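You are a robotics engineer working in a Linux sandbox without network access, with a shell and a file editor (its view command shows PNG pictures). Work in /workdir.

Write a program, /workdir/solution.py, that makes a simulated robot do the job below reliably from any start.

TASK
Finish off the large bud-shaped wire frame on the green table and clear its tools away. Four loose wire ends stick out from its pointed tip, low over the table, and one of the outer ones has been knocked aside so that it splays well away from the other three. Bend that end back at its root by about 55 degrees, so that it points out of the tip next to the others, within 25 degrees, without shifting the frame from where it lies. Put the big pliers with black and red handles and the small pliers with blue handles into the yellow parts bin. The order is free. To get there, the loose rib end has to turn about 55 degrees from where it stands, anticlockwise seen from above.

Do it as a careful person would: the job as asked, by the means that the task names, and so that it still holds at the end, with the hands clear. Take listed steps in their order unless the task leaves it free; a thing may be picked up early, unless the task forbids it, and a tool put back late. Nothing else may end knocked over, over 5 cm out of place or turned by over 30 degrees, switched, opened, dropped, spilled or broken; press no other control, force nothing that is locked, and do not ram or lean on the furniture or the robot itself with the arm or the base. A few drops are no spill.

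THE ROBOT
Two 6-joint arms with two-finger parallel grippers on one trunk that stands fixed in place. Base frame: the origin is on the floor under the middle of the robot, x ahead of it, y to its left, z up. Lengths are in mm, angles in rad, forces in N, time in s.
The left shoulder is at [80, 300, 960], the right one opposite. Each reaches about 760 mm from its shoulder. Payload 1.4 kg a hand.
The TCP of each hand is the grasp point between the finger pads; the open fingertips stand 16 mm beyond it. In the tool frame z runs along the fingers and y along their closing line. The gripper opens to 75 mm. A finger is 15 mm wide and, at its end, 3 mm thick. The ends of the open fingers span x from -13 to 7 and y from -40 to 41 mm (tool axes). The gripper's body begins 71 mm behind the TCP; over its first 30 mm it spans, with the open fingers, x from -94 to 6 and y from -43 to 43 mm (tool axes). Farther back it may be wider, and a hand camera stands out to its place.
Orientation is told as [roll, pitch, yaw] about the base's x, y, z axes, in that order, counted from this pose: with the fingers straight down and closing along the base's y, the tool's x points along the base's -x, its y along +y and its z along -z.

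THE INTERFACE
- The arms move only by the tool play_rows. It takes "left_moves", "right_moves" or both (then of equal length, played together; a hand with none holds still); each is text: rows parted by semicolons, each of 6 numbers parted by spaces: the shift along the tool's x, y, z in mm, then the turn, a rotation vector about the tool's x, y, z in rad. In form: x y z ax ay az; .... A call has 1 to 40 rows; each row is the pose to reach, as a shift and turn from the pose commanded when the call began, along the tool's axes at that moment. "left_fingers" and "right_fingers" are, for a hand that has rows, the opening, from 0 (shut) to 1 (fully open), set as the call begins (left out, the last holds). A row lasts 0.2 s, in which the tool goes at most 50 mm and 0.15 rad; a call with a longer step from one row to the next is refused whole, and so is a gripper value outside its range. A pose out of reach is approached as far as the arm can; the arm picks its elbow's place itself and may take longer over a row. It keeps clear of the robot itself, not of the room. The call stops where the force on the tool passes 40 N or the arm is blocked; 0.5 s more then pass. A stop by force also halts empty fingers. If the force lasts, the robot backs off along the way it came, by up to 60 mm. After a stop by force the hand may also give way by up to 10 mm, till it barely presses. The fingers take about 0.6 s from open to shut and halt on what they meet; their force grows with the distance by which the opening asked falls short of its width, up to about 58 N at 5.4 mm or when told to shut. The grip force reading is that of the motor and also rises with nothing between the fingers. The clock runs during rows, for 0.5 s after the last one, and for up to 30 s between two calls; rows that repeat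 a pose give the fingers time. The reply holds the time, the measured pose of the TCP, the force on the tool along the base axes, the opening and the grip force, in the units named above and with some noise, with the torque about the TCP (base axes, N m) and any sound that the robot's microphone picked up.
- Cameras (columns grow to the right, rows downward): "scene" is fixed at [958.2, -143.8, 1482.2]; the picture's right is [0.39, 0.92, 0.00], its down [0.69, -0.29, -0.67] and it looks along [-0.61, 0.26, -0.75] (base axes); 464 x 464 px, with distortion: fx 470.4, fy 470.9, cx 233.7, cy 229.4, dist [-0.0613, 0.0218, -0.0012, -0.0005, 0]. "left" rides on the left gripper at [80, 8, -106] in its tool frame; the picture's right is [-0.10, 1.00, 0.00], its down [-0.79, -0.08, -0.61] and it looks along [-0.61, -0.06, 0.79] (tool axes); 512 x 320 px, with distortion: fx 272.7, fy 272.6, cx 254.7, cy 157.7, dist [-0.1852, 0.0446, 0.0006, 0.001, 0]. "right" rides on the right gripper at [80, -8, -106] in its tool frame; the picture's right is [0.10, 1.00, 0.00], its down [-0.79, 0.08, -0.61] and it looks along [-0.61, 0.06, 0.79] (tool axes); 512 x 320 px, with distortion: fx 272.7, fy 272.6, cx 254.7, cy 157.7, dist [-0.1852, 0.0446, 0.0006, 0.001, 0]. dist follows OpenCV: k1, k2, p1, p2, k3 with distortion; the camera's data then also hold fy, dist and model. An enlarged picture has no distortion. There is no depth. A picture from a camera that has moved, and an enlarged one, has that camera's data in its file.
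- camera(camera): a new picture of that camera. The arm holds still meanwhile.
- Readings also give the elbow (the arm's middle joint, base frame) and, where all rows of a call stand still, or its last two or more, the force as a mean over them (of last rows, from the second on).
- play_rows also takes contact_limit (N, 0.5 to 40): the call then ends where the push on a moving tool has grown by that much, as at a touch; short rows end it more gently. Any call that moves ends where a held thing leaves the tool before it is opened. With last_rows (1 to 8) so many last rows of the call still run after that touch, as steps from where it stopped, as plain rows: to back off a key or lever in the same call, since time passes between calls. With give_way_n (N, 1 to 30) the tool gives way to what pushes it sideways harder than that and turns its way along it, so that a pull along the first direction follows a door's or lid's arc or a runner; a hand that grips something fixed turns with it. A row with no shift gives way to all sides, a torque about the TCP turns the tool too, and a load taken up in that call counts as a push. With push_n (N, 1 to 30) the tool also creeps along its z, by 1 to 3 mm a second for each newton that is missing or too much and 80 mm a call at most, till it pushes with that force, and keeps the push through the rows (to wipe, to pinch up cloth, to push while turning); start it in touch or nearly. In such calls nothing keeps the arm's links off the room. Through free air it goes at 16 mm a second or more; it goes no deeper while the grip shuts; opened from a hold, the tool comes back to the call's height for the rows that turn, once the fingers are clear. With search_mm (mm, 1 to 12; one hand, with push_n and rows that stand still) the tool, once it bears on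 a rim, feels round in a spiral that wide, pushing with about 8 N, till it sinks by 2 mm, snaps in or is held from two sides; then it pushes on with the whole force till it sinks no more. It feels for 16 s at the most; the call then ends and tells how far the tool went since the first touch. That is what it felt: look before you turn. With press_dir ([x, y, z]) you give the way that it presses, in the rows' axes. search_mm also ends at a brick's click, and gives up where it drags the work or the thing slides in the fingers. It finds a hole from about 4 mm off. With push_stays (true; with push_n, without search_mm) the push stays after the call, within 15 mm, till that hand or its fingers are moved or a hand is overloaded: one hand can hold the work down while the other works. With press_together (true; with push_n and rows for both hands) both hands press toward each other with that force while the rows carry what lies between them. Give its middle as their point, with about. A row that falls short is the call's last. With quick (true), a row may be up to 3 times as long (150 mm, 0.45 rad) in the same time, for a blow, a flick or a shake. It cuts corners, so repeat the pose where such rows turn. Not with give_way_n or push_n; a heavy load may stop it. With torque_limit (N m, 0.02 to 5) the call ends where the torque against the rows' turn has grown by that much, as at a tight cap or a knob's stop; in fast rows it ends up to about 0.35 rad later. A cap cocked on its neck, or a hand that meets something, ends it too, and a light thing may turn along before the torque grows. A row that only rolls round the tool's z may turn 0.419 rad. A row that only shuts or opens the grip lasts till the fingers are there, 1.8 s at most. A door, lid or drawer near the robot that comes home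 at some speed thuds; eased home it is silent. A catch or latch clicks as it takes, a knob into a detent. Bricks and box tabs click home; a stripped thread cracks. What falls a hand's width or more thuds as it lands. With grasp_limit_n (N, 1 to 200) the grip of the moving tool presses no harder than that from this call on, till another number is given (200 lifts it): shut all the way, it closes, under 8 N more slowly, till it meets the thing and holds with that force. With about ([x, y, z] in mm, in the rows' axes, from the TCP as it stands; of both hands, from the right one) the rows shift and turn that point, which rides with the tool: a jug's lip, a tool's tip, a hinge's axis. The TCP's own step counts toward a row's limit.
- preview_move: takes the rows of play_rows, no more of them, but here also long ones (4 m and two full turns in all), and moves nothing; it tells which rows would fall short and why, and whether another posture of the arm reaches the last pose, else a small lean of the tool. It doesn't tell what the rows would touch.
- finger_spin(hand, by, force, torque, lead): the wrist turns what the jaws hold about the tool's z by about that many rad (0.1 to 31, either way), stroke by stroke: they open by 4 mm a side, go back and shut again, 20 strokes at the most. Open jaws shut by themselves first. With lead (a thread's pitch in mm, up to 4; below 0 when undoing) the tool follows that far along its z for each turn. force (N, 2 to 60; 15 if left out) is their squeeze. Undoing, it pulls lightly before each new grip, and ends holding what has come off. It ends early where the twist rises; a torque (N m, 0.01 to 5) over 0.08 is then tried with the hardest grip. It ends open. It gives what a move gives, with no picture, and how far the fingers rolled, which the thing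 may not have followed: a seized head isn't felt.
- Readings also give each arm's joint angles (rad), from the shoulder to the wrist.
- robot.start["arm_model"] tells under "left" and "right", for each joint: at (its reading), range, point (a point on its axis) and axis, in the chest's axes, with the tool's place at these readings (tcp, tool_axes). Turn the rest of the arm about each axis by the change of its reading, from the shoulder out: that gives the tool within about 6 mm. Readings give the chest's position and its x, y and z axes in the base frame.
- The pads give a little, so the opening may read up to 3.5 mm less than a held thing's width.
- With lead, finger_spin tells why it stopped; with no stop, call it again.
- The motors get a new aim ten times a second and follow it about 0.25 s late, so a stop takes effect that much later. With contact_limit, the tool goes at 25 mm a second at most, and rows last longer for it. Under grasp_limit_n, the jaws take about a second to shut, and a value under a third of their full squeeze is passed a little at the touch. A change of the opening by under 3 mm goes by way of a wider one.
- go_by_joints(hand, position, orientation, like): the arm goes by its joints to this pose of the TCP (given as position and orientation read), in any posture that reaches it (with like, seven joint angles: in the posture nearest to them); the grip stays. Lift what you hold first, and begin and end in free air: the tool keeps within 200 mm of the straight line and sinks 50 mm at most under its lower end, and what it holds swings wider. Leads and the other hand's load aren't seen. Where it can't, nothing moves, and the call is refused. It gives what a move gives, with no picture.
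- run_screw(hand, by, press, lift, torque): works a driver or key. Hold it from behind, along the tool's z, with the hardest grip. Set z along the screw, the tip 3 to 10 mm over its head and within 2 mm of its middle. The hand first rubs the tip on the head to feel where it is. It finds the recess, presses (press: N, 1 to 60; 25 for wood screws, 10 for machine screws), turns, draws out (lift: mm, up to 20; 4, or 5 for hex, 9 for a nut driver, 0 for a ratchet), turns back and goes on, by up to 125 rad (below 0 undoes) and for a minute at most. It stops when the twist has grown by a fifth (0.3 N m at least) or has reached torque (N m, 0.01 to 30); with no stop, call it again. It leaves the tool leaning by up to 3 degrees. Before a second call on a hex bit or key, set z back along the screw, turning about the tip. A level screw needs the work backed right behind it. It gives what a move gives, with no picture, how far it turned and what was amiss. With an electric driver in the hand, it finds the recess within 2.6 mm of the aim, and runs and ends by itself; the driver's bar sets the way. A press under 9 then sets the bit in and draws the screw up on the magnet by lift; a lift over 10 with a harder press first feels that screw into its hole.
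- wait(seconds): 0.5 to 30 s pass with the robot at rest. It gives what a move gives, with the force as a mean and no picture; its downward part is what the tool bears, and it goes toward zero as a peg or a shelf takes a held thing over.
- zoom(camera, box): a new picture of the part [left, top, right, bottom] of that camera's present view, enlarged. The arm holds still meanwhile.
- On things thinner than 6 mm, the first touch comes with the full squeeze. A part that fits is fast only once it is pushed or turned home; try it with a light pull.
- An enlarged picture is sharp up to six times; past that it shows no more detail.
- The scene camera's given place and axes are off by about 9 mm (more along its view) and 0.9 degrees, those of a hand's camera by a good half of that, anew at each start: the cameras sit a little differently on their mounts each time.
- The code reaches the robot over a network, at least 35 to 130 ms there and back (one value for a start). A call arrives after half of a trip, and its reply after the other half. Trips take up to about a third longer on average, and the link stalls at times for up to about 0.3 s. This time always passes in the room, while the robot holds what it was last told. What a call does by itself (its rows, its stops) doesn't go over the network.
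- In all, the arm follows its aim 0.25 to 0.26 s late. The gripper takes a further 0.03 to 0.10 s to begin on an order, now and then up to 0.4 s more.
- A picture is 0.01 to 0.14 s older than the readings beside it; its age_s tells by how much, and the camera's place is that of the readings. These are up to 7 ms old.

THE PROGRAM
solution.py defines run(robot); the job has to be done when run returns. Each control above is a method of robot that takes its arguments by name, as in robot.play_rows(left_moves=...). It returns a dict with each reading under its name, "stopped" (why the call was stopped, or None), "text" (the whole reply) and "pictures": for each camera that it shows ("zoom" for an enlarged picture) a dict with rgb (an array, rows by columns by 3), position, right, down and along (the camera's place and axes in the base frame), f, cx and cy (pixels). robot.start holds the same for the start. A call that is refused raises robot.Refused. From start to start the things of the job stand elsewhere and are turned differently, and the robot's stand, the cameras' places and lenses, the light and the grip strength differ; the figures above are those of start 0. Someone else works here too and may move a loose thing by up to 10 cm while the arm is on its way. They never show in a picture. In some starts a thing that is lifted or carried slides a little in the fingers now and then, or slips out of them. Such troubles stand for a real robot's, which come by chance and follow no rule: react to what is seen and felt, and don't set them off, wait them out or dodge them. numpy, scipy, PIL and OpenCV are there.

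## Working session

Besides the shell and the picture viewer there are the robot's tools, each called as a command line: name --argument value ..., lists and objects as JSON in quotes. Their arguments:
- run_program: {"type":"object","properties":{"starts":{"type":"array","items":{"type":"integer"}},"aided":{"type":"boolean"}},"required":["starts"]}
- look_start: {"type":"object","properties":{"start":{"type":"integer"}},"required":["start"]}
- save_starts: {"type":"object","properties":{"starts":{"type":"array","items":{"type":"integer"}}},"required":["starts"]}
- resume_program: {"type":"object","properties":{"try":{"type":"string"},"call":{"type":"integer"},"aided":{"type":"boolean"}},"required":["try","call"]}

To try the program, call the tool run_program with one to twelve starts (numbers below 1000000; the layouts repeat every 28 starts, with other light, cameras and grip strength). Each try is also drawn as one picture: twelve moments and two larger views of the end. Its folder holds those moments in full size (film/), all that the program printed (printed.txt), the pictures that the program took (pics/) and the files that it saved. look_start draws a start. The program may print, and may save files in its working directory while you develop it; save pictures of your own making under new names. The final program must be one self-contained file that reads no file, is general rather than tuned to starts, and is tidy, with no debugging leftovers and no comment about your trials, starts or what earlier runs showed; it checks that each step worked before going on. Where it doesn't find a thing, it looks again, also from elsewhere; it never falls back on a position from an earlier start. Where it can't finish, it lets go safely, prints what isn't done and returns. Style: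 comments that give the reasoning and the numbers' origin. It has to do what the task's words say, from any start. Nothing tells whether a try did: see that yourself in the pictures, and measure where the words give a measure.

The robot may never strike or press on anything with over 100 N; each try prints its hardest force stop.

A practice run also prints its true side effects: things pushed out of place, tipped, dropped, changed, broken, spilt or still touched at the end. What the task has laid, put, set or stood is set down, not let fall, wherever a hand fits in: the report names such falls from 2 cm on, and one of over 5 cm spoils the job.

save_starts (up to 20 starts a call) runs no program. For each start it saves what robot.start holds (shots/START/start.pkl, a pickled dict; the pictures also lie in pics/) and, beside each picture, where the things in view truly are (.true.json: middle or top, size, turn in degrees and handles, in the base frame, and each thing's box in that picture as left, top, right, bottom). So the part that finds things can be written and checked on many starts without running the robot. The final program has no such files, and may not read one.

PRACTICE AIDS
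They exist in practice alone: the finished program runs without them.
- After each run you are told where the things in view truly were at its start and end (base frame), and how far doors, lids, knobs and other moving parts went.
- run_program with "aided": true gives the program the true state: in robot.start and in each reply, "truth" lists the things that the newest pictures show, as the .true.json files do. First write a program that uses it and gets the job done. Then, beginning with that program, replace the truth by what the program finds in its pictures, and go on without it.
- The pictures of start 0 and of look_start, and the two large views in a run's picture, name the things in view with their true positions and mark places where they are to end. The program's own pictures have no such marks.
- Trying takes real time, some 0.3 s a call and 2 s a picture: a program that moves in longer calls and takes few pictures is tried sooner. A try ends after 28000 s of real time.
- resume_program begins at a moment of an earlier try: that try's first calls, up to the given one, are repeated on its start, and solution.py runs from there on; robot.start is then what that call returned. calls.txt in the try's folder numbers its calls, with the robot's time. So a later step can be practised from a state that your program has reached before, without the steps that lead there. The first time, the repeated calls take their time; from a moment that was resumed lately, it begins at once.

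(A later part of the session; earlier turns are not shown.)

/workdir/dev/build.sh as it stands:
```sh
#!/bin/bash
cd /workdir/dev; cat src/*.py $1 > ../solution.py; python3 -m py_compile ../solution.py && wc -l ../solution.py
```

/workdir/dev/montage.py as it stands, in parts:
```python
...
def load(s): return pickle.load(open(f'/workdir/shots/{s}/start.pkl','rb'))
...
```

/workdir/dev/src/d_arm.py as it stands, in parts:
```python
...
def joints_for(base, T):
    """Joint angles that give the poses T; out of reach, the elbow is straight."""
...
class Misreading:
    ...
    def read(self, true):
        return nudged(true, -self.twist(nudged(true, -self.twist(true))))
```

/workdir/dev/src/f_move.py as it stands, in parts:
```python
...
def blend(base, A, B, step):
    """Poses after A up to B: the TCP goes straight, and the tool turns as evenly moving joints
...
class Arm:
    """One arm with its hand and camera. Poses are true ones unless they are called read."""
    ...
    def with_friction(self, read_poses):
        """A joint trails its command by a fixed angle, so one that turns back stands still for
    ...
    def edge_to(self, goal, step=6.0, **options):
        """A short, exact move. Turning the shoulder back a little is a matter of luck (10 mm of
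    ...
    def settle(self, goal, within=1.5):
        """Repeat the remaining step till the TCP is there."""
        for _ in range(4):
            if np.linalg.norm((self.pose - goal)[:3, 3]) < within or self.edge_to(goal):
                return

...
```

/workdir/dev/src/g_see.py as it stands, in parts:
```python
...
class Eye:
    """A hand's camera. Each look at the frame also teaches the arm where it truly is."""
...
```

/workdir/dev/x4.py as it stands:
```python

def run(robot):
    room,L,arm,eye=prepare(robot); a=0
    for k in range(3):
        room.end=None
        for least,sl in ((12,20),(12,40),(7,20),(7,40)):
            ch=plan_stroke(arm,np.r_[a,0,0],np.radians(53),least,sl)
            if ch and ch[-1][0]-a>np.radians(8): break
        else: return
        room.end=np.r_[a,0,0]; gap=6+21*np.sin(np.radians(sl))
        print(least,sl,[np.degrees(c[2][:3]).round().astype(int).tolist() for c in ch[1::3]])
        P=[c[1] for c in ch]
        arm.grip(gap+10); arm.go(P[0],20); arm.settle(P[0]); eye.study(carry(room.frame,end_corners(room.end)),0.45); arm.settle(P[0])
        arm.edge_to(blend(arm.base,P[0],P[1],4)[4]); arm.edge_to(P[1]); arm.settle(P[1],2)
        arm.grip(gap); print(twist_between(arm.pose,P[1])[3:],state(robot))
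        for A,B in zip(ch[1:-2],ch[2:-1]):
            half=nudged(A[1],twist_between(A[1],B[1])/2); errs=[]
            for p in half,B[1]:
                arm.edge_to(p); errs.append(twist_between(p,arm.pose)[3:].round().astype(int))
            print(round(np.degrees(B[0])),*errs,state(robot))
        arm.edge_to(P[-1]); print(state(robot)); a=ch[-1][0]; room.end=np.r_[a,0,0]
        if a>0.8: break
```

View /workdir/viz/a.png

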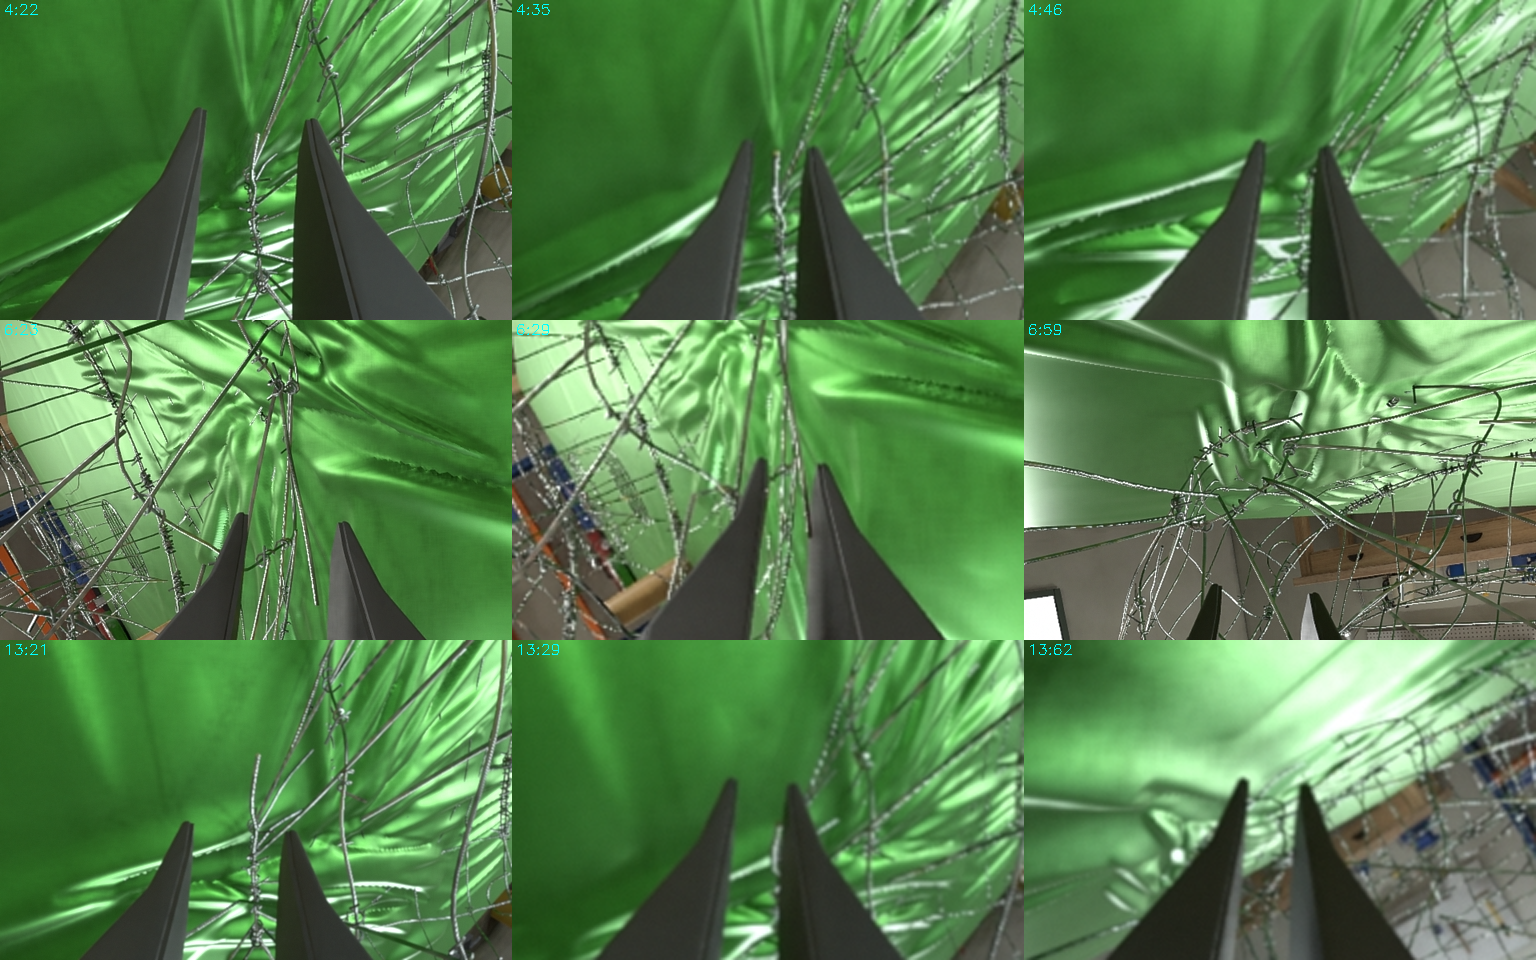

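```bash
cd /workdir && ls runs/009_start6 runs/009_start13; cat > dev/t_fr4.py <<'EOF'
exec(open('/workdir/dev/load.py').read())
base=np.array([60,-300,960.])
for s in (6,):
    L=pickle.load(open(f'/workdir/runs/009_start{s}/log.pkl','rb'))
    c=joints_for(base,np.array([l[0] for l in L])); q=joints_for(base,np.array([l[1] for l in L])); qr=np.array([l[2] for l in L])
    e=(c-q)*1000; dq=np.diff(q,axis=0,prepend=q[:1])*1000; dc=np.diff(c,axis=0,prepend=c[:1])*1000
    for i in range(52,len(L)): print(i,' | '.join('%5.1f %5.1f %5.1f'%(dc[i,j],dq[i,j],e[i,j]) for j in range(5)))
EOF
python3 dev/t_fr4.py
```

```text
runs/009_start13:
calls.txt
film.png
log.pkl
printed.txt
solution.py

runs/009_start6:
calls.txt
film.png
log.pkl
printed.txt
solution.py
52   3.0   2.3   1.7 |  -3.8   1.9  20.7 |   2.3  -4.8 -31.5 |  -1.2   0.0   9.7 |   1.2   2.1   7.3
53  11.4  12.4   0.8 |   7.2  15.9  11.9 |   5.1 -24.9  -1.5 | -37.5 -15.2 -12.6 |   2.4   3.8   5.9
54  -4.4  -2.3  -1.3 |  -7.0  -2.8   7.7 |  -0.9   2.8  -5.2 |  11.8  -3.0   2.2 |  -3.4  -1.6   4.1
55 -35.2 -31.2  -5.2 |  31.7  20.9  18.5 |   3.9   6.6  -7.9 | -18.7 -19.7   3.2 |  -8.7  -5.8   1.2
56  25.3  18.4   1.6 |   4.8   6.3  17.0 | -18.8  -8.4 -18.3 | -14.4 -22.6  11.4 |  10.8   5.2   6.7
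57   1.6   1.8   1.4 |  -8.1   2.4   6.6 |   2.0  -8.3  -8.0 |  10.8  12.5   9.7 |   0.7  -1.6   9.1
58   6.1   6.6   0.8 |  -7.3  -2.9   2.3 |   4.9   5.9  -9.0 |   6.4   4.7  11.4 |   2.6   2.0   9.7
59  -8.4  -4.3  -3.3 |  -7.7  -0.0  -5.4 |   1.3  -1.4  -6.3 |  14.4  16.8   9.0 |  -0.0  -1.1  10.9
60  -5.6  -4.9  -4.0 |  -2.7  -0.7  -7.4 |  -0.0   5.6 -12.0 |  12.4  -1.7  23.1 |   1.4   5.5   6.8
61  -0.4  -0.1  -4.3 |  -4.9   1.1 -13.5 |   6.0  -3.2  -2.8 |   3.0  10.8  15.3 |  -2.9   0.5   3.4
62   4.7   1.5  -1.1 |   3.5   0.3 -10.3 |  -6.6   0.2  -9.6 |  10.6  14.0  11.8 |   3.0   2.8   3.6
63 -28.7 -29.0  -0.8 |   2.5  -0.2  -7.5 | -19.2 -19.8  -9.0 | -22.5  -4.8  -5.8 |  22.9  23.9   2.6
64   4.5   2.4   1.3 |   1.3   0.3  -6.5 |   9.5  -0.6   1.1 |   0.6  -4.0  -1.3 |  -8.4  -5.1  -0.7
65   6.1   2.3   5.1 |   2.7  -0.5  -3.3 |  -2.2   0.9  -2.1 |  -1.1  -1.5  -0.8 |  -7.8  -3.2  -5.3
66 -19.9  -9.9  -4.9 | -17.1   1.7 -22.2 | -26.6 -29.1   0.4 | -13.6  -9.1  -5.3 | -32.9 -31.0  -7.2
67   0.0   0.2  -5.1 |   0.0  -2.1 -20.1 |   0.0   2.7  -2.3 |   0.0  -2.6  -2.7 |   0.0  -2.4  -4.8
68  -6.5  -7.8  -3.7 |  -5.3  -5.9 -19.4 |  -9.5  -4.9  -6.9 |  23.7  18.6   2.4 |   6.5   1.1   0.6
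69  -1.7  -1.8  -3.6 |   5.7  -2.8 -10.9 |  14.2   7.7  -0.3 |  -0.6  -0.5   2.3 |   8.4   3.2   5.7
70  -3.8  -4.2  -3.2 |  10.1   1.8  -2.6 |  -4.3   0.0  -4.6 |  14.7  11.7   5.3 |  -3.0   1.3   1.4
71  12.0   5.9   2.9 |  31.9   5.9  23.4 |  -1.9   6.6 -13.1 | -58.9 -61.9   8.3 | -21.4 -16.1  -3.8
72  11.0  10.3   3.6 |  -3.4   2.8  17.2 |   7.6  15.5 -21.0 |   6.0   6.4   7.9 |  11.3   7.0   0.5
73   2.8   3.0   3.4 |  14.3  10.4  21.1 |   3.1   0.4 -18.3 |  -0.6  -1.2   8.6 |   1.9   0.3   2.1
74  24.7  22.7   5.4 | -18.6  -0.9   3.3 |  15.6   4.6  -7.2 |  16.3  13.5  11.4 |   1.5   4.5  -0.9
75 -44.7 -37.6  -1.7 |  30.3  21.9  11.7 |   0.9  -5.6  -0.7 |  -8.6   3.4  -0.6 |  25.3  24.1   0.3
76  17.2  11.5   4.0 |  -7.7  -3.7   7.7 |   7.8   7.9  -0.8 |   7.2   6.2   0.3 |  -1.8  -4.3   2.7
77   5.2   6.7   2.5 |  -1.4   1.8   4.5 |  13.9  -0.2  13.4 |  33.3  36.7  -3.1 |  -5.0  -0.8  -1.4
78   1.2  -0.3   3.9 |  -5.5  -0.1  -0.9 |  -2.0  -0.8  12.2 |   4.4  12.0 -10.6 |  -6.1   0.5  -8.0
79  -6.0  -2.4   0.3 |   2.4  -0.6   2.1 |   9.4  10.4  11.2 |   3.7  -7.6   0.7 |  -7.7  -9.5  -6.2
80   2.2   1.4   1.1 | -34.7 -11.6 -21.0 | -11.6   3.4  -3.8 |  -2.3  -0.1  -1.5 |  17.0   6.7   4.2
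81  10.8  11.0   1.0 |  -4.2  -3.7 -21.5 |  -1.8  -7.3   1.7 | -15.5  -1.9 -15.1 |   0.3  -1.6   6.0
82 -11.5  -5.9  -4.7 |   1.0  -2.2 -18.3 | -21.6 -27.6   7.7 | -32.1 -32.2 -15.0 | -23.0 -15.6  -1.3
83   0.0  -0.1  -4.6 |   0.0   0.0 -18.3 |   0.0  -1.8   9.5 |   0.0   1.5 -16.5 |   0.0  -0.8  -0.5
84  18.9  11.4   2.9 |  -2.0  -2.7 -17.6 |  -4.0   5.1   0.4 |  11.0  -4.4  -1.1 |   5.2   1.2   3.4
85  -6.0  -1.0  -2.1 |  -2.5  -1.6 -18.4 |   7.3   1.4   6.4 |   2.1   2.4  -1.4 |   3.4  -0.8   7.6
86   4.6   0.8   1.7 |  -7.9  -8.3 -18.0 |   0.3   8.2  -1.5 |  11.9   3.1   7.4 |   2.5   2.0   8.1
87   9.1   8.4   2.4 |  -6.6  -4.2 -20.5 |   0.3   4.1  -5.4 |   6.0   6.2   7.2 |  -4.7   0.0   3.4
88   5.2   4.8   2.8 |  -2.1  -4.3 -18.2 |  10.8  -0.7   6.1 |  10.9  11.7   6.5 |  -5.1  -1.2  -0.6
89 -23.8 -16.6  -4.4 | -20.1 -19.7 -18.6 |  -6.1   2.4  -2.4 |  23.4  26.2   3.7 | -12.6  -6.1  -7.0
90   4.9   1.4  -0.9 |   5.8  -0.3 -12.5 |   7.9  15.0  -9.5 |  -0.9   1.9   0.8 |   6.7  -0.0  -0.3
91   6.0   2.5   2.7 |   4.2  -0.1  -8.1 |  -5.7  -0.1 -15.1 |  -1.8  -5.3   4.3 |  -0.7   1.7  -2.7
92  -6.8  -3.2  -0.8 |  12.7  -0.1   4.7 |  40.1  25.1  -0.1 |   5.6   8.8   1.2 |  28.2  18.3   7.2
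93   6.7   3.0   2.9 |  27.6  15.1  17.1 |  -2.9  -0.4  -2.6 |  20.1  13.7   7.6 | -16.7  -2.8  -6.7
94   5.8   6.9   1.7 | -16.4  -2.0   2.7 |  -3.9  -0.5  -6.0 | -11.3  -2.6  -1.1 | -17.3 -24.3   0.3
95 -25.1 -19.6  -3.8 | -11.9   2.0 -11.1 |  -0.8  -5.0  -1.8 |  31.0  24.3   5.7 |   0.2   1.6  -1.1
96  11.0   5.5   1.6 |   3.9  -0.3  -6.9 |  -0.5   0.7  -3.0 | -13.9  -4.4  -3.8 |   8.2   4.7   2.4
97  -6.8  -3.5  -1.6 |  -6.8  -1.9 -11.8 |   8.0   4.2   0.8 | -11.2  -9.3  -5.7 |  -0.1   0.5   1.8
98   1.9   0.5  -0.3 |   7.7  -1.3  -2.8 | -11.3   0.7 -11.2 |  -7.6 -19.1   5.9 |   4.9   2.0   4.7
99   0.0   0.0  -0.3 |   0.0   0.0  -2.8 |   0.0   0.0 -11.2 |   0.0   0.0   5.9 |   0.0   0.0   4.7
```

```bash
cd /workdir && cat > dev/t_fr4.py <<'EOF'
exec(open('/workdir/dev/load.py').read())
base=np.array([60,-300,960.])
for s in (6,13):
    L=pickle.load(open(f'/workdir/runs/009_start{s}/log.pkl','rb'))
    c=joints_for(base,np.array([l[0] for l in L])); q=joints_for(base,np.array([l[1] for l in L])); qr=np.array([l[2] for l in L])
    qr=qr[:,[0,1,3,4,5,6]]
    for a,b in((3,50),(52,100)):
        print(s,'corr',[np.round(np.polyfit(qr[a:b,j],q[a:b,j],1)[0],2) for j in range(6)],'resid',[np.round(1000*np.std(q[a:b,j]-np.polyval(np.polyfit(qr[a:b,j],q[a:b,j],1),qr[a:b,j])),1) for j in range(6)])
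        e=(c-q)[a:b]*1000; print('   lag min',e.min(0).round(),'max',e.max(0).round())
    if s==13:
      e=(c-q)*1000; dq=np.diff(q,axis=0,prepend=q[:1])*1000; dc=np.diff(c,axis=0,prepend=c[:1])*1000
      for i in range(55,85): print(i,' | '.join('%5.1f %5.1f %5.1f'%(dc[i,j],dq[i,j],e[i,j]) for j in range(4)),(L[i][1][:3,3]-L[i-1][1][:3,3]).round(1))
EOF
python3 dev/t_fr4.py
```

```text
6 corr [np.float64(1.0), np.float64(0.99), np.float64(1.0), np.float64(0.99), np.float64(-0.99), np.float64(1.01)] resid [np.float64(0.7), np.float64(1.0), np.float64(1.6), np.float64(1.2), np.float64(0.9), np.float64(0.8)]
   lag min [ -8. -18. -17. -10.  -8. -11.] max [ 4. 15.  7. 12. 10.  8.]
6 corr [np.float64(1.0), np.float64(1.0), np.float64(0.98), np.float64(1.0), np.float64(-0.99), np.float64(1.01)] resid [np.float64(0.7), np.float64(1.2), np.float64(2.2), np.float64(1.7), np.float64(1.1), np.float64(0.9)]
   lag min [ -5. -22. -32. -16.  -8.  -8.] max [ 5. 23. 13. 23. 11. 13.]
13 corr [np.float64(1.0), np.float64(0.98), np.float64(1.0), np.float64(1.0), np.float64(-1.0), np.float64(1.01)] resid [np.float64(0.6), np.float64(0.8), np.float64(1.3), np.float64(1.1), np.float64(0.7), np.float64(0.9)]
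   lag min [ -8. -16. -16. -15.  -7.  -9.] max [ 6. 17. 14. 10. 10.  8.]
13 corr [np.float64(1.0), np.float64(1.03), np.float64(1.02), np.float64(0.98), np.float64(-1.0), np.float64(0.99)] resid [np.float64(0.6), np.float64(1.0), np.float64(2.1), np.float64(2.0), np.float64(0.9), np.float64(0.7)]
   lag min [ -7. -23. -27. -18.  -9.  -8.] max [ 7. 23. 14. 19.  6. 10.]
55 -35.2 -31.0  -3.3 |  31.7  20.3  15.8 |   3.9   4.8   2.0 | -18.7 -16.5  -2.4 [  3.4 -21.8 -13.3]
56  25.3  15.2   6.8 |   4.8   3.5  17.1 | -18.7  -6.4 -10.3 | -14.5 -19.6   2.7 [ 2.7 10.6  5. ]
57   1.6   2.9   5.5 |  -8.1   0.2   8.9 |   1.9  -1.9  -6.5 |  10.8   9.0   4.6 [-1.3  2.5 -0.7]
58   6.1   7.1   4.5 |  -7.2  -0.3   2.0 |   4.9  -0.5  -1.2 |   6.4   8.1   2.9 [-1.4  4.8 -1.1]
59  -8.4  -2.8  -1.1 |  -7.6  -2.4  -3.3 |   1.2   5.4  -5.4 |  14.4   3.5  13.9 [-1.1 -1.6 -1.2]
60  -5.6  -2.5  -4.2 |  -2.7  -2.4  -3.6 |  -0.0  12.6 -18.0 |  12.4   7.9  18.5 [-2.5 -1.5 -5. ]
61  -0.4  -0.2  -4.3 |  -4.9   0.1  -8.6 |   5.9  -1.9 -10.1 |   3.0  15.0   6.5 [-1.5 -0.1 -1.7]
62   4.7   1.6  -1.3 |   3.5   2.2  -7.3 |  -6.6  -6.6 -10.2 |  10.6  11.3   5.8 [-1.   1.8 -0.2]
63 -28.7 -26.5  -3.5 |   2.6   0.3  -5.1 | -19.3  -2.8 -26.6 | -22.5 -17.6   0.9 [  2.2 -14.8   5.4]
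64   4.5   2.1  -1.1 |   1.3  -0.4  -3.4 |   9.5  -0.0 -17.1 |   0.6  -9.4  10.9 [1.4 0.8 1.7]
65   6.1   2.7   2.3 |   2.7  -1.3   0.6 |  -2.2   3.9 -23.1 |  -1.1  -5.6  15.4 [0.2 1.6 0.1]
66 -19.9 -15.4  -2.2 | -17.1   0.5 -16.9 | -26.6 -40.8  -9.0 | -13.6  -0.2   2.0 [  8.6 -15.7  14.7]
67   0.0  -0.4  -1.9 |   0.0   0.2 -17.1 |   0.0  -0.8  -8.2 |   0.0   0.7   1.3 [ 0.  -0.2  0.1]
68  -6.5  -4.6  -3.7 |  -5.3  -1.9 -20.5 |  -9.5 -10.4  -7.3 |  23.7  21.1   3.9 [-0.4 -2.4  3.8]
69  -1.7  -3.2  -2.2 |   5.7  -6.6  -8.2 |  14.2  24.3 -17.4 |  -0.5 -14.8  18.2 [-2.  -1.2 -3.6]
70  -3.8  -2.6  -3.4 |  10.1   4.1  -2.1 |  -4.2 -12.1  -9.5 |  14.7  27.7   5.2 [-2.  -1.3 -2.5]
71  12.0   4.9   3.6 |  31.9  14.9  14.9 |  -1.8 -10.1  -1.2 | -59.0 -52.6  -1.2 [8.7 0.1 2.8]
72  11.0   9.3   5.3 |  -3.5  -1.5  12.9 |   7.6   5.5   0.9 |   6.0  -2.0   6.8 [-0.9  6.7 -0.9]
73   2.8   3.0   5.1 |  14.3  14.0  13.1 |   3.2   4.8  -0.7 |  -0.6   2.7   3.5 [ -0.6   2.1 -11.4]
74  24.7  25.8   4.1 | -18.6  -2.0  -3.5 |  15.6  17.4  -2.6 |  16.4   8.2  11.7 [-4.2 17.9 -7. ]
75 -44.7 -36.0  -4.7 |  30.3  21.7   5.2 |   0.9 -15.4  13.7 |  -8.6  13.0  -9.9 [  0.6 -21.1  -7.7]
76  17.2   6.2   6.4 |  -7.7  -3.8   1.2 |   7.9  14.7   6.8 |   7.2  -2.7   0.1 [-2.1  4.7 -3.1]
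77   5.2   9.3   2.3 |  -1.4  -2.9   2.7 |  13.9  18.2   2.5 |  33.3  23.8   9.6 [ -5.8   6.  -10.4]
78   1.2   0.1   3.3 |  -5.5   0.0  -2.8 |  -2.0   4.4  -3.9 |   4.4  -1.4  15.4 [-0.8  0.3 -1.8]
79  -6.0  -1.9  -0.8 |   2.4   2.9  -3.4 |   9.4  -7.6  13.1 |   3.7  30.0 -10.9 [-2.4 -1.8 -4.1]
80   2.2   1.3   0.1 | -34.6 -14.9 -23.1 | -11.7  10.5  -9.1 |  -2.3 -19.2   6.0 [0.6 1.4 8.3]
81  10.8   6.5   4.5 |  -4.2  -9.6 -17.7 |  -1.8  -4.3  -6.6 | -15.5   0.1  -9.6 [0.2 4.4 7.8]
82 -11.5  -3.7  -3.4 |   1.0  -3.0 -13.7 | -21.6 -22.0  -6.1 | -32.1 -39.5  -2.2 [ 9.2 -6.1 15.6]
83   0.0  -1.7  -1.7 |   0.0  -0.8 -12.9 |   0.0   0.2  -6.4 |   0.0  -1.3  -1.0 [ 0.  -0.9  0.7]
84  18.9  11.2   6.1 |  -2.0  -0.8 -14.1 |  -4.0  -3.1  -7.2 |  11.0   9.6   0.4 [-1.2  7.4  0. ]
```

```bash
cd /workdir && cat >> dev/xlib.py <<'EOF'
LOG={'moves':[],'regs':[]}
_play=Arm.play
def _p(self,read_poses,**o):
    b=self.read_pose; s0=self.sense.copy(); cmd=self.with_friction(read_poses)[0][-1]; r=_play(self,read_poses,**o)
    LOG['moves'].append((self.name,b,read_poses[-1],cmd,self.read_pose,len(read_poses),s0,self.sense.copy())); return r
Arm.play=_p
_reg=Eye.register
def _r(self,view,*a):
    import copy
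    LOG['regs'].append((copy.copy(view),self.room.frame.copy(),self.arm.read_pose,copy.deepcopy(self.arm.misreading),self.arm.fingers,self.arm.opening)); return _reg(self,view,*a)
Eye.register=_r
def dump():
    def plain(o): return dict(o.__dict__) if isinstance(o,(View,Misreading)) else o
    pickle.dump({k:[tuple(plain(o) for o in e) for e in v] for k,v in LOG.items()},open('log.pkl','wb'))
EOF
python3 - <<'EOF'
p='/workdir/dev/x4.py'; s=open(p).read()
s=s.replace("def run(robot):","def run(robot):\n    try: main(robot)\n    finally: dump()\ndef main(robot):")
s=s.replace("arm.edge_to(p); errs","arm.edge_to(p,step=0.25 if B[0]>0.5 else 1.5); errs")
s=s.replace("arm.edge_to(blend(arm.base,P[0],P[1],4)[4]); arm.edge_to(P[1]); arm.settle(P[1],2)","arm.edge_to(blend(arm.base,P[0],P[1],4)[4],step=3); arm.edge_to(P[1],step=3); arm.settle(P[1],4)")
open(p,'w').write(s)
EOF
dev/build.sh "xlib.py x4.py"
```

```text
991 ../solution.py
```

run_program --starts '[13,4,6]' --aided true

```text
start 13: the program ran to its end; ended at 381 s after 117 calls; force stops 0; side effects: none; picture: runs/014_start13/film.png
truly, at the start (base frame, mm): combination pliers middle [277.0, 156.0, 728.0], turned -100.0 degrees; small blue pliers middle [329.0, 348.0, 727.0], turned -150.0 degrees; pliers handle middle [350.0, 331.0, 726.0], turned to 6.0 degrees (shut 0.0, open 32.0); thick wooden mandrel middle [382.0, 480.0, 780.0], turned -180.0 degrees; parts bin middle [292.0, -140.0, 782.0], turned -180.0 degrees; pliers handle middle [305.0, 165.0, 728.0], turned to 1.0 degrees (shut 0.0, open 32.0); upright wire end tip middle [533.0, 513.0, 879.0], turned to -0.0 degrees (shut 0.0, open 178.0); upright wire end middle middle [532.0, 515.0, 851.0], turned to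 -0.0 degrees (shut 0.0, open 178.0); upright wire end middle [532.0, 516.0, 828.0], turned to -0.0 degrees (shut 0.0, open 178.0); large wire frame middle [578.0, 84.0, 870.0], turned -180.0 degrees; loose rib end middle middle [544.0, -80.0, 770.0], turned to -0.0 degrees (shut 0.0, open 178.0); short hooked wire end middle middle [654.0, 90.0, 988.0], turned to 0.0 degrees (shut 0.0, open 178.0); small started wire frame middle [512.0, 600.0, 770.0], turned 180.0 degrees; short hooked wire end tip middle [665.0, 89.0, 997.0], turned to -0.0 degrees (shut 0.0, open 178.0); long hooked wire end middle middle [739.0, 117.0, 955.0], turned to 0.0 degrees (shut 0.0, open 178.0); long hooked wire end tip middle [739.0, 115.0, 963.0], turned to 0.0 degrees (shut 0.0, open 178.0)
truly, at the end (base frame, mm): loose rib end middle [572.0, -79.0, 758.0], turned to 16.4 degrees (shut 0.0, open 178.0); combination pliers middle [277.0, 156.0, 728.0], turned -100.0 degrees; small blue pliers middle [329.0, 348.0, 727.0], turned -150.0 degrees; loose rib end tip middle [546.0, -125.0, 758.0], turned to -18.5 degrees (shut 0.0, open 178.0); loose rib end tip middle [587.0, -161.0, 751.0], turned to -0.2 degrees (shut 0.0, open 178.0); loose rib end middle middle [588.0, -124.0, 756.0], turned to -0.3 degrees (shut 0.0, open 178.0); loose rib end middle middle [559.0, -99.0, 760.0], turned to -9.8 degrees (shut 0.0, open 178.0); loose rib end middle middle [613.0, -125.0, 771.0], turned to -0.1 degrees (shut 0.0, open 178.0); loose rib end middle [590.0, -94.0, 759.0], turned to -0.6 degrees (shut 0.0, open 178.0); loose rib end tip middle [622.0, -168.0, 776.0], turned to -0.2 degrees (shut 0.0, open 178.0); loose rib end middle [604.0, -92.0, 766.0], turned to -0.7 degrees (shut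 0.0, open 178.0); loose rib end middle middle [632.0, -110.0, 761.0], turned to 0.2 degrees (shut 0.0, open 178.0); loose rib end middle [621.0, -86.0, 761.0], turned to -0.6 degrees (shut 0.0, open 178.0); loose rib end tip middle [646.0, -141.0, 759.0], turned to -0.2 degrees (shut 0.0, open 178.0); pliers handle middle [350.0, 331.0, 726.0], turned to 6.0 degrees (shut 0.0, open 32.0); thick wooden mandrel middle [382.0, 480.0, 780.0], turned -180.0 degrees
truly, parts that move: pliers handle turns from 0 (shut) to 32 (open) degrees: 6 at the start, 6 to 6 on the way, 6 at the end; pliers handle turns from 0 (shut) to 32 (open) degrees: 1 at the start, 1 to 1 on the way, 1 at the end; upright wire end tip turns from 0 (shut) to 178 (open) degrees: -0 at the start, -0 to -0 on the way, -0 at the end; upright wire end middle turns from 0 (shut) to 178 (open) degrees: -0 at the start, -0 to -0 on the way, -0 at the end; upright wire end turns from 0 (shut) to 178 (open) degrees: -0 at the start, -0 to -0 on the way, -0 at the end; loose rib end middle turns from 0 (shut) to 178 (open) degrees: -0 at the start, -0 to -0 on the way, -0 at the end; short hooked wire end middle turns from 0 (shut) to 178 (open) degrees: 0 at the start, 0 to 0 on the way, 0 at the end; short hooked wire end tip turns from 0 (shut) to 178 (open) degrees: -0 at the start, -0 to -0 on the way, -0 at the end
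scene share 0.35
frame off [ 5.4 -4.2] 0.5102022591068731
reg r 0.44 [-1.6 -3.8  1.1  5.2 -4.3 -6.8]
fingers [ 1.1 -1.1 -0.7] [0.5 0.6 0.4 0.7]
reg r 0.49 [-0.1 -0.  -0.1 -0.1  1.4 -1.1]
fingers [ 2.2 -0.7 -2.9] [0.2 0.3 0.4 0.5]
12 20 [[40, 60, 0], [30, 50, 0], [15, 40, 0], [10, 35, 0]]
reg r 0.40 [-0.1  0.   0.5 -0.9 -2.   2.1]
[ 0.5 -0.2  0.9] {'end': (55.0, [572.0, -71.0, 756.0])}
3 [1 0 0] [0 2 1] {'end': (54.6, [572.0, -71.0, 756.0])}
9 [-1  4  1] [-1  1  2] {'end': (50.9, [572.0, -71.0, 756.0]), 'end tip': -1.5, 'end middle': -1.3}
14 [ 0 -1  2] [-1  1  2] {'end': (46.6, [573.0, -71.0, 756.0]), 'end tip': -3.3, 'end middle': -2.6}
20 [0 1 1] [0 1 0] {'end': (41.5, [573.0, -71.0, 756.0]), 'end tip': -4.7, 'end middle': -3.9}
26 [1 0 0] [1 0 0] {'end': (36.4, [574.0, -71.0, 756.0]), 'end tip': -6.4, 'end middle': -5.1}
31 [ 0 -2  0] [-1 -2 -2] {'end': (30.3, [574.0, -71.0, 756.0]), 'end tip': -10.6, 'end middle': -7.3}
36 [-1 -1 -3] [ 0 -2 -1] {'end': (26.6, [574.0, -72.0, 756.0]), 'end tip': -12.8, 'end middle': -7.9}
42 [ 1 -1  0] [0 0 0] {'end': (-0.4, [613.0, -77.0, 761.0]), 'end tip': -14.5, 'end middle': -8.6}
48 [-2  2  0] [-2  1 -2] {'end': (-0.5, [613.0, -77.0, 761.0]), 'end tip': -16.5, 'end middle': -9.6}
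53 [1 0 1] [-1  1  2] {'end': (-0.6, [614.0, -77.0, 761.0]), 'end tip': -18.4, 'end middle': -9.8}
{'end': (-0.6, [616.0, -77.0, 761.0]), 'end tip': -18.5, 'end middle': -9.8}

start 4: the program ran to its end; ended at 387 s after 122 calls; force stops 0; side effects: none; picture: runs/014_start4/film.png
truly, at the start (base frame, mm): combination pliers middle [318.0, 185.0, 728.0], turned -86.0 degrees; scrap tray top [370.0, -88.0, 724.0], turned -180.0 degrees; small blue pliers middle [319.0, 415.0, 727.0], turned 83.0 degrees; pliers handle middle [343.0, 201.0, 728.0], turned to 1.0 degrees (shut 0.0, open 32.0); pliers handle middle [293.0, 408.0, 726.0], turned to 6.0 degrees (shut 0.0, open 32.0); parts bin middle [370.0, -88.0, 782.0], turned -180.0 degrees; thick wooden mandrel middle [460.0, 532.0, 780.0], turned -180.0 degrees; large wire frame middle [656.0, 136.0, 870.0], turned -180.0 degrees; upright wire end tip middle [611.0, 565.0, 879.0], turned to -0.0 degrees (shut 0.0, open 178.0); upright wire end middle middle [610.0, 567.0, 851.0], turned to -0.0 degrees (shut 0.0, open 178.0); loose rib end tip middle [597.0, -37.0, 782.0], turned to -0.0 degrees (shut 0.0, open 178.0); small started wire frame middle [590.0, 652.0, 770.0], turned 180.0 degrees; red lamp cord middle [98.0, -549.0, 1093.0]; long hooked wire end middle middle [817.0, 169.0, 955.0], turned to 0.0 degrees (shut 0.0, open 178.0); long hooked wire end tip middle [817.0, 167.0, 963.0], turned to 0.0 degrees (shut 0.0, open 178.0)
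truly, at the end (base frame, mm): loose rib end middle [642.0, -21.0, 760.0], turned to 53.0 degrees (shut 0.0, open 178.0); combination pliers middle [318.0, 185.0, 728.0], turned -86.0 degrees; small blue pliers middle [319.0, 415.0, 727.0], turned 83.0 degrees; loose rib end tip middle [657.0, -108.0, 752.0], turned to -0.0 degrees (shut 0.0, open 178.0); loose rib end middle middle [659.0, -71.0, 756.0], turned to -0.0 degrees (shut 0.0, open 178.0); loose rib end tip middle [594.0, -39.0, 774.0], turned to -1.2 degrees (shut 0.0, open 178.0); loose rib end middle middle [684.0, -73.0, 771.0], turned to -0.0 degrees (shut 0.0, open 178.0); loose rib end middle middle [621.0, -29.0, 767.0], turned to -10.1 degrees (shut 0.0, open 178.0); loose rib end middle [662.0, -41.0, 759.0], turned to -0.0 degrees (shut 0.0, open 178.0); loose rib end middle [676.0, -39.0, 766.0], turned to -0.0 degrees (shut 0.0, open 178.0); loose rib end middle [694.0, -34.0, 761.0], turned to -0.0 degrees (shut 0.0, open 178.0); pliers handle middle [343.0, 201.0, 728.0], turned to 1.0 degrees (shut 0.0, open 32.0); pliers handle middle [293.0, 408.0, 726.0], turned to 6.0 degrees (shut 0.0, open 32.0); parts bin middle [370.0, -88.0, 782.0], turned -180.0 degrees; thick wooden mandrel middle [460.0, 532.0, 780.0], turned -180.0 degrees; large wire frame middle [656.0, 136.0, 870.0], turned -180.0 degrees
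truly, parts that move: pliers handle turns from 0 (shut) to 32 (open) degrees: 1 at the start, 1 to 1 on the way, 1 at the end; pliers handle turns from 0 (shut) to 32 (open) degrees: 6 at the start, 6 to 6 on the way, 6 at the end; upright wire end tip turns from 0 (shut) to 178 (open) degrees: -0 at the start, -0 to -0 on the way, -0 at the end; upright wire end middle turns from 0 (shut) to 178 (open) degrees: -0 at the start, -0 to -0 on the way, -0 at the end; loose rib end tip turns from 0 (shut) to 178 (open) degrees: -0 at the start, -0.1 to -0 on the way, -0.1 at the end; long hooked wire end middle turns from 0 (shut) to 178 (open) degrees: 0 at the start, 0 to 0 on the way, 0 at the end; long hooked wire end tip turns from 0 (shut) to 178 (open) degrees: 0 at the start, 0 to 0 on the way, 0 at the end; straight wire end middle turns from 0 (shut) to 178 (open) degrees: -0 at the start, -0 to -0 on the way, -0 at the end
scene share 0.36
frame off [ 3.1 -5. ] 0.24628916101630233
reg r 0.49 [-2.3 -0.8  1.3 13.3 -6.1 -8.9]
fingers [ 4.5  3.7 -5.9] [0.5 0.7 0.4 0.5]
reg r 0.51 [-0.1  0.1 -0.   2.2  2.5  1.6]
fingers [ 5.2  3.4 -8.5] [0.8 0.8 0.8 0.8]
12 20 [[45, 60, 0], [35, 45, 0], [20, 35, 0], [15, 30, 10]]
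reg r 0.44 [0.1 0.3 0.5 0.4 2.2 0.8]
[-0.2 -2.   1.4] {'end': (54.9, [650.0, -19.0, 756.0]), 'end middle': -1.2}
3 [0 0 3] [1 1 3] {'end': (54.7, [650.0, -19.0, 756.0]), 'end middle': -4.7}
9 [0 0 1] [1 2 2] {'end': (53.3, [650.0, -19.0, 756.0]), 'end tip': -0.9, 'end middle': -8.3}
14 [-1 -3 -4] [1 0 0] {'end': (53.0, [650.0, -19.0, 756.0]), 'end tip': -1.2, 'end middle': -10.1}
20 [-1  0 -1] [1 1 2] {'end': (53.0, [650.0, -19.0, 756.0]), 'end tip': -1.2, 'end middle': -10.1}
26 [-1 -1  1] [ 0  0 -5] {'end': (53.0, [650.0, -19.0, 756.0]), 'end tip': -1.2, 'end middle': -10.1}
31 [1 0 4] [-1  0  0] {'end': (53.0, [650.0, -19.0, 756.0]), 'end tip': -1.2, 'end middle': -10.1}
36 [ 0  0 -1] [ 0  0 -1] {'end': (53.0, [650.0, -19.0, 756.0]), 'end tip': -1.2, 'end middle': -10.1}
42 [0 0 1] [0 0 0] {'end': (53.0, [650.0, -19.0, 756.0]), 'end tip': -1.2, 'end middle': -10.1}
48 [-2  1 -4] [2 0 4] {'end': (53.0, [650.0, -19.0, 756.0]), 'end tip': -1.2, 'end middle': -10.1}
53 [-2 -1 -5] [2 0 5] {'end': (53.0, [650.0, -19.0, 756.0]), 'end tip': -1.2, 'end middle': -10.1}
{'end': (53.0, [650.0, -19.0, 756.0]), 'end tip': -1.2, 'end middle': -10.1}

start 6: the program ran to its end; ended at 388 s after 131 calls; force stops 0; side effects: none; picture: runs/014_start6/film.png
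truly, at the start (base frame, mm): combination pliers middle [385.0, 107.0, 728.0], turned -99.0 degrees; scrap tray top [458.0, -140.0, 724.0], turned -180.0 degrees; small blue pliers middle [389.0, 392.0, 727.0], turned 52.0 degrees; pliers handle middle [363.0, 400.0, 726.0], turned to 6.0 degrees (shut 0.0, open 32.0); parts bin middle [458.0, -140.0, 782.0], turned -180.0 degrees; pliers handle middle [412.0, 117.0, 728.0], turned to 1.0 degrees (shut 0.0, open 32.0); thick wooden mandrel middle [548.0, 480.0, 780.0], turned -180.0 degrees; upright wire end middle [594.0, 580.0, 827.0], turned to -0.0 degrees (shut 0.0, open 178.0); upright wire end tip middle [699.0, 513.0, 879.0], turned to -0.0 degrees (shut 0.0, open 178.0); red lamp cord middle [148.0, -549.0, 1093.0]; large wire frame middle [744.0, 84.0, 870.0], turned -180.0 degrees; small started wire frame middle [678.0, 600.0, 770.0], turned 180.0 degrees
truly, at the end (base frame, mm): loose rib end middle [732.0, -72.0, 760.0], turned to 56.4 degrees (shut 0.0, open 178.0); combination pliers middle [385.0, 107.0, 728.0], turned -99.0 degrees; scrap tray top [458.0, -140.0, 724.0], turned -180.0 degrees; small blue pliers middle [389.0, 392.0, 727.0], turned 52.0 degrees; loose rib end tip middle [747.0, -160.0, 752.0], turned to -0.0 degrees (shut 0.0, open 178.0); loose rib end tip middle [687.0, -88.0, 784.0], turned to 0.2 degrees (shut 0.0, open 178.0); loose rib end middle middle [749.0, -122.0, 756.0], turned to -0.0 degrees (shut 0.0, open 178.0); loose rib end middle middle [712.0, -79.0, 771.0], turned to 3.3 degrees (shut 0.0, open 178.0); loose rib end middle middle [773.0, -124.0, 771.0], turned to -0.0 degrees (shut 0.0, open 178.0); loose rib end tip middle [781.0, -167.0, 777.0],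 turned to -0.0 degrees (shut 0.0, open 178.0); loose rib end middle [752.0, -93.0, 759.0], turned to -0.0 degrees (shut 0.0, open 178.0); loose rib end middle [766.0, -91.0, 766.0], turned to -0.0 degrees (shut 0.0, open 178.0); loose rib end middle middle [793.0, -110.0, 761.0], turned to 0.0 degrees (shut 0.0, open 178.0); loose rib end middle [783.0, -85.0, 761.0], turned to -0.0 degrees (shut 0.0, open 178.0); loose rib end tip middle [807.0, -141.0, 760.0], turned to -0.0 degrees (shut 0.0, open 178.0); pliers handle middle [363.0, 400.0, 726.0], turned to 6.0 degrees (shut 0.0, open 32.0)
truly, parts that move: pliers handle turns from 0 (shut) to 32 (open) degrees: 6 at the start, 6 to 6 on the way, 6 at the end; pliers handle turns from 0 (shut) to 32 (open) degrees: 1 at the start, 1 to 1 on the way, 1 at the end; upright wire end turns from 0 (shut) to 178 (open) degrees: -0 at the start, -0 to -0 on the way, -0 at the end; upright wire end tip turns from 0 (shut) to 178 (open) degrees: -0 at the start, -0 to -0 on the way, -0 at the end; straight wire end tip turns from 0 (shut) to 178 (open) degrees: -0 at the start, -0 to -0 on the way, -0 at the end; straight wire end middle turns from 0 (shut) to 178 (open) degrees: -0 at the start, -0 to -0 on the way, -0 at the end; raised wire end middle turns from 0 (shut) to 178 (open) degrees: 0 at the start, 0 to 0 on the way, 0 at the end; raised wire end tip turns from 0 (shut) to 178 (open) degrees: -0 at the start, -0 to -0 on the way, -0 at the end
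scene share 0.36
frame off [18.1  9.4] 0.38125550678319803
reg r 0.44 [-3.2 -2.  -1.1 17.7 11.6 -3.6]
fingers [-0.4  6.8  2.3] [0.6 0.3 0.2 0.4]
reg r 0.42 [-0.1  0.2  0.1  1.4  1.2  1.4]
fingers [-1.6  6.8  3.1] [0.6 0.7 0.5 0.4]
12 20 [[65, 45, 10], [65, 30, 20], [65, 10, 20]]
reg r 0.19 [-0.3 -2.3 -0.3 -2.4 20.8 -8.1]
[0.3 1.8 1. ] {'end': (56.3, [739.0, -71.0, 756.0]), 'end middle': 2.9}
3 [0 0 0] [1 0 1] {'end': (56.4, [740.0, -71.0, 756.0]), 'end middle': 3.3}
9 [0 0 0] [0 1 0] {'end': (56.4, [740.0, -71.0, 756.0]), 'end middle': 3.3}
14 [1 1 1] [ 0 -1 -1] {'end': (56.4, [740.0, -71.0, 756.0]), 'end middle': 3.3}
20 [0 1 4] [0 0 1] {'end': (56.4, [740.0, -71.0, 756.0]), 'end middle': 3.3}
26 [1 0 0] [-1 -1 -1] {'end': (56.4, [740.0, -71.0, 756.0]), 'end middle': 3.3}
{'end': (56.4, [740.0, -71.0, 756.0]), 'end middle': 3.3}
12 20 [[-10, 15, -10], [-20, 25, 10]]
reg r 0.43 [ 0.   0.4 -0.4  3.3 -0.2 -0.2]
[2.1 0.5 3.2] {'end': (56.4, [740.0, -71.0, 756.0]), 'end middle': 3.3}
29 [2 1 5] [-4 -2 -6] {'end': (56.4, [740.0, -71.0, 756.0]), 'end middle': 3.3}
35 [2 0 0] [-4  0 -9] {'end': (56.4, [740.0, -71.0, 756.0]), 'end middle': 3.3}
41 [ 3 -1  7] [-3 -1 -8] {'end': (56.4, [740.0, -71.0, 756.0]), 'end middle': 3.3}
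47 [-2  0 -4] [-2  0 -5] {'end': (56.4, [740.0, -71.0, 756.0]), 'end middle': 3.3}
{'end': (56.4, [740.0, -71.0, 756.0]), 'end middle': 3.3}
```

```bash
cd /workdir && rm -f viz/a.png; python3 - <<'EOF'
import cv2,numpy as np,glob
def g(s,k,crop=True):
    f=sorted(glob.glob(f'/workdir/runs/014_start{s}/pics/*_right.png'))[k]; im=cv2.imread(f)
    im=cv2.resize(im[110:210,186:326],(420,300),interpolation=cv2.INTER_CUBIC)
    cv2.putText(im,f'{s}:{k}',(3,14),0,.5,(255,255,0)); return im
cv2.imwrite('/workdir/viz/a.png',np.vstack([np.hstack([g(s,k) for k in(1,2,3,4)]) for s in(4,13)]))
EOF
cat > dev/t_log.py <<'EOF'
exec(open('/workdir/dev/load.py').read())
base=np.array([60,-300,960.])
L=pickle.load(open(f'/workdir/runs/{sys.argv[1]}/log.pkl','rb'))['moves']
for name,b,t,c,a,n,s0,s1 in L[int(sys.argv[2]):int(sys.argv[3])]:
    qb,qt,qc,qa=joints_for(base,np.array([b,t,c,a]))*1000
    print('n%2d'%n,' | '.join('%4.0f %4.0f %4.0f'%(qt[j]-qb[j],qc[j]-qb[j],qa[j]-qb[j]) for j in range(5)),'  err',(a-t)[:3,3].round(),'elbow %.2f'%(qa[2]/1000))
EOF
python3 dev/t_log.py 014_start4 8 32;  python3 dev/t_log.py 014_start6 70 125 | awk '$1!="n20"'
```

```text
n19 -129 -135 -125 |  684  684  698 | -679 -679 -722 |   62   68   88 |  363  363  362   err [2. 3. 3.] elbow 0.71
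n 4   -5   -5   -4 |   -0   -0    4 |   13   21   16 |    1    1   -1 |    1    1    4   err [-1.  1. -3.] elbow 0.73
n 3   -1   -1   -1 |    0    0    6 |  -12  -20  -21 |   10   10    6 |   -3   -8    0   err [ 1.  1. -0.] elbow 0.71
n 4    0    0   -0 |    0    0    5 |   -4   -4   -7 |   16   16   21 |   -3   -4   -4   err [-1. -0. -3.] elbow 0.70
n 5    0    1   -1 |    0    0   -4 |   -9   -9  -12 |    6    6   10 |    1    2    1   err [ 1. -0.  3.] elbow 0.69
n 7   -4   -5   -4 |   -0   -0    5 |   13   21   11 |   -9  -15   -9 |   -4   -5   -1   err [-0.  0. -2.] elbow 0.70
n 6    0    0    0 |    0    0   -6 |   -8  -16    3 |   10   16   -1 |   -3   -3   -6   err [ 0.  0. -0.] elbow 0.70
n 8    5   10    5 |   -0   -0    5 |   16   24   25 |  -36  -42  -44 |    2    5    3   err [-2.  0. -5.] elbow 0.73
n21   27   27   25 |  119  119  108 | -190 -198 -203 |   26   32   41 |  -12  -16   -6   err [ 2. -0. 10.] elbow 0.53
n 3    2    2    1 |   11   11   15 |   13   21   22 |  -15  -21  -21 |   -6   -6   -9   err [-1. -1. -5.] elbow 0.55
n 2    1    1    4 |    0    0    4 |  -17  -26  -32 |   12   18   23 |    3    8   -0   err [0. 1. 1.] elbow 0.52
n 3    0    0    0 |    0    0   -2 |    0    0   20 |    0   -0  -27 |    0   -0    6   err [ 0.  1. -3.] elbow 0.54
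n13   -3   -9   -5 |    0    0    2 |  -24  -24  -37 |   37   37   51 |  -23  -29  -19   err [ 0. -0.  3.] elbow 0.50
n14    2    5    4 |    0    0   -0 |   -6   -6  -20 |    5    5   16 |  -25  -25  -29   err [1. 1. 3.] elbow 0.48
n19   -2   -6   -3 |   -0   -0   -3 |    3   11    7 |    1    1   -3 |  -12  -12   -4   err [-0.  0.  1.] elbow 0.49
n24    1    2    4 |    0    0    3 |   -9  -17  -19 |   12   12   11 |  -24  -24  -25   err [1. 2. 2.] elbow 0.47
n46  -12  -13  -14 |  -84 -113  -84 |  197  205  203 | -157 -163 -148 |   21   27    7   err [-1. -3. -4.] elbow 0.67
n20   -6   -6   -5 |  -24  -24  -26 |   60   60   56 |  -79  -79  -77 |   35   35   26   err [ 1. -0.  0.] elbow 0.73
n14   -3   -3   -5 |  -19  -19  -21 |   45   45   58 |  -44  -44  -54 |    4    4   14   err [-1. -0. -1.] elbow 0.79
n13   -0   -0    0 |  -18  -18  -19 |   28   28   28 |  -32  -32  -39 |  -14  -20  -11   err [1. 1. 2.] elbow 0.81
n30   -3   -3   -3 |   -0   -0   -4 |    4    4    2 |    0    1   10 |   10   16    3   err [-0. -1.  1.] elbow 0.82
n56   -2   -2   -3 |  114  143  150 | -235 -243 -291 |  181  187  213 |   18   18   21   err [ 0. -0. -5.] elbow 0.52
n216   -2   -2   -3 |  -79 -109  -98 |  156  164  178 | -123 -129 -137 |    4    4    4   err [ 1. -0.  4.] elbow 0.70
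n100   -2   -2   -2 |  -15  -15  -14 |   59   59   56 |  -67  -67  -62 |    7    7    7   err [-1.  0.  0.] elbow 0.76
```

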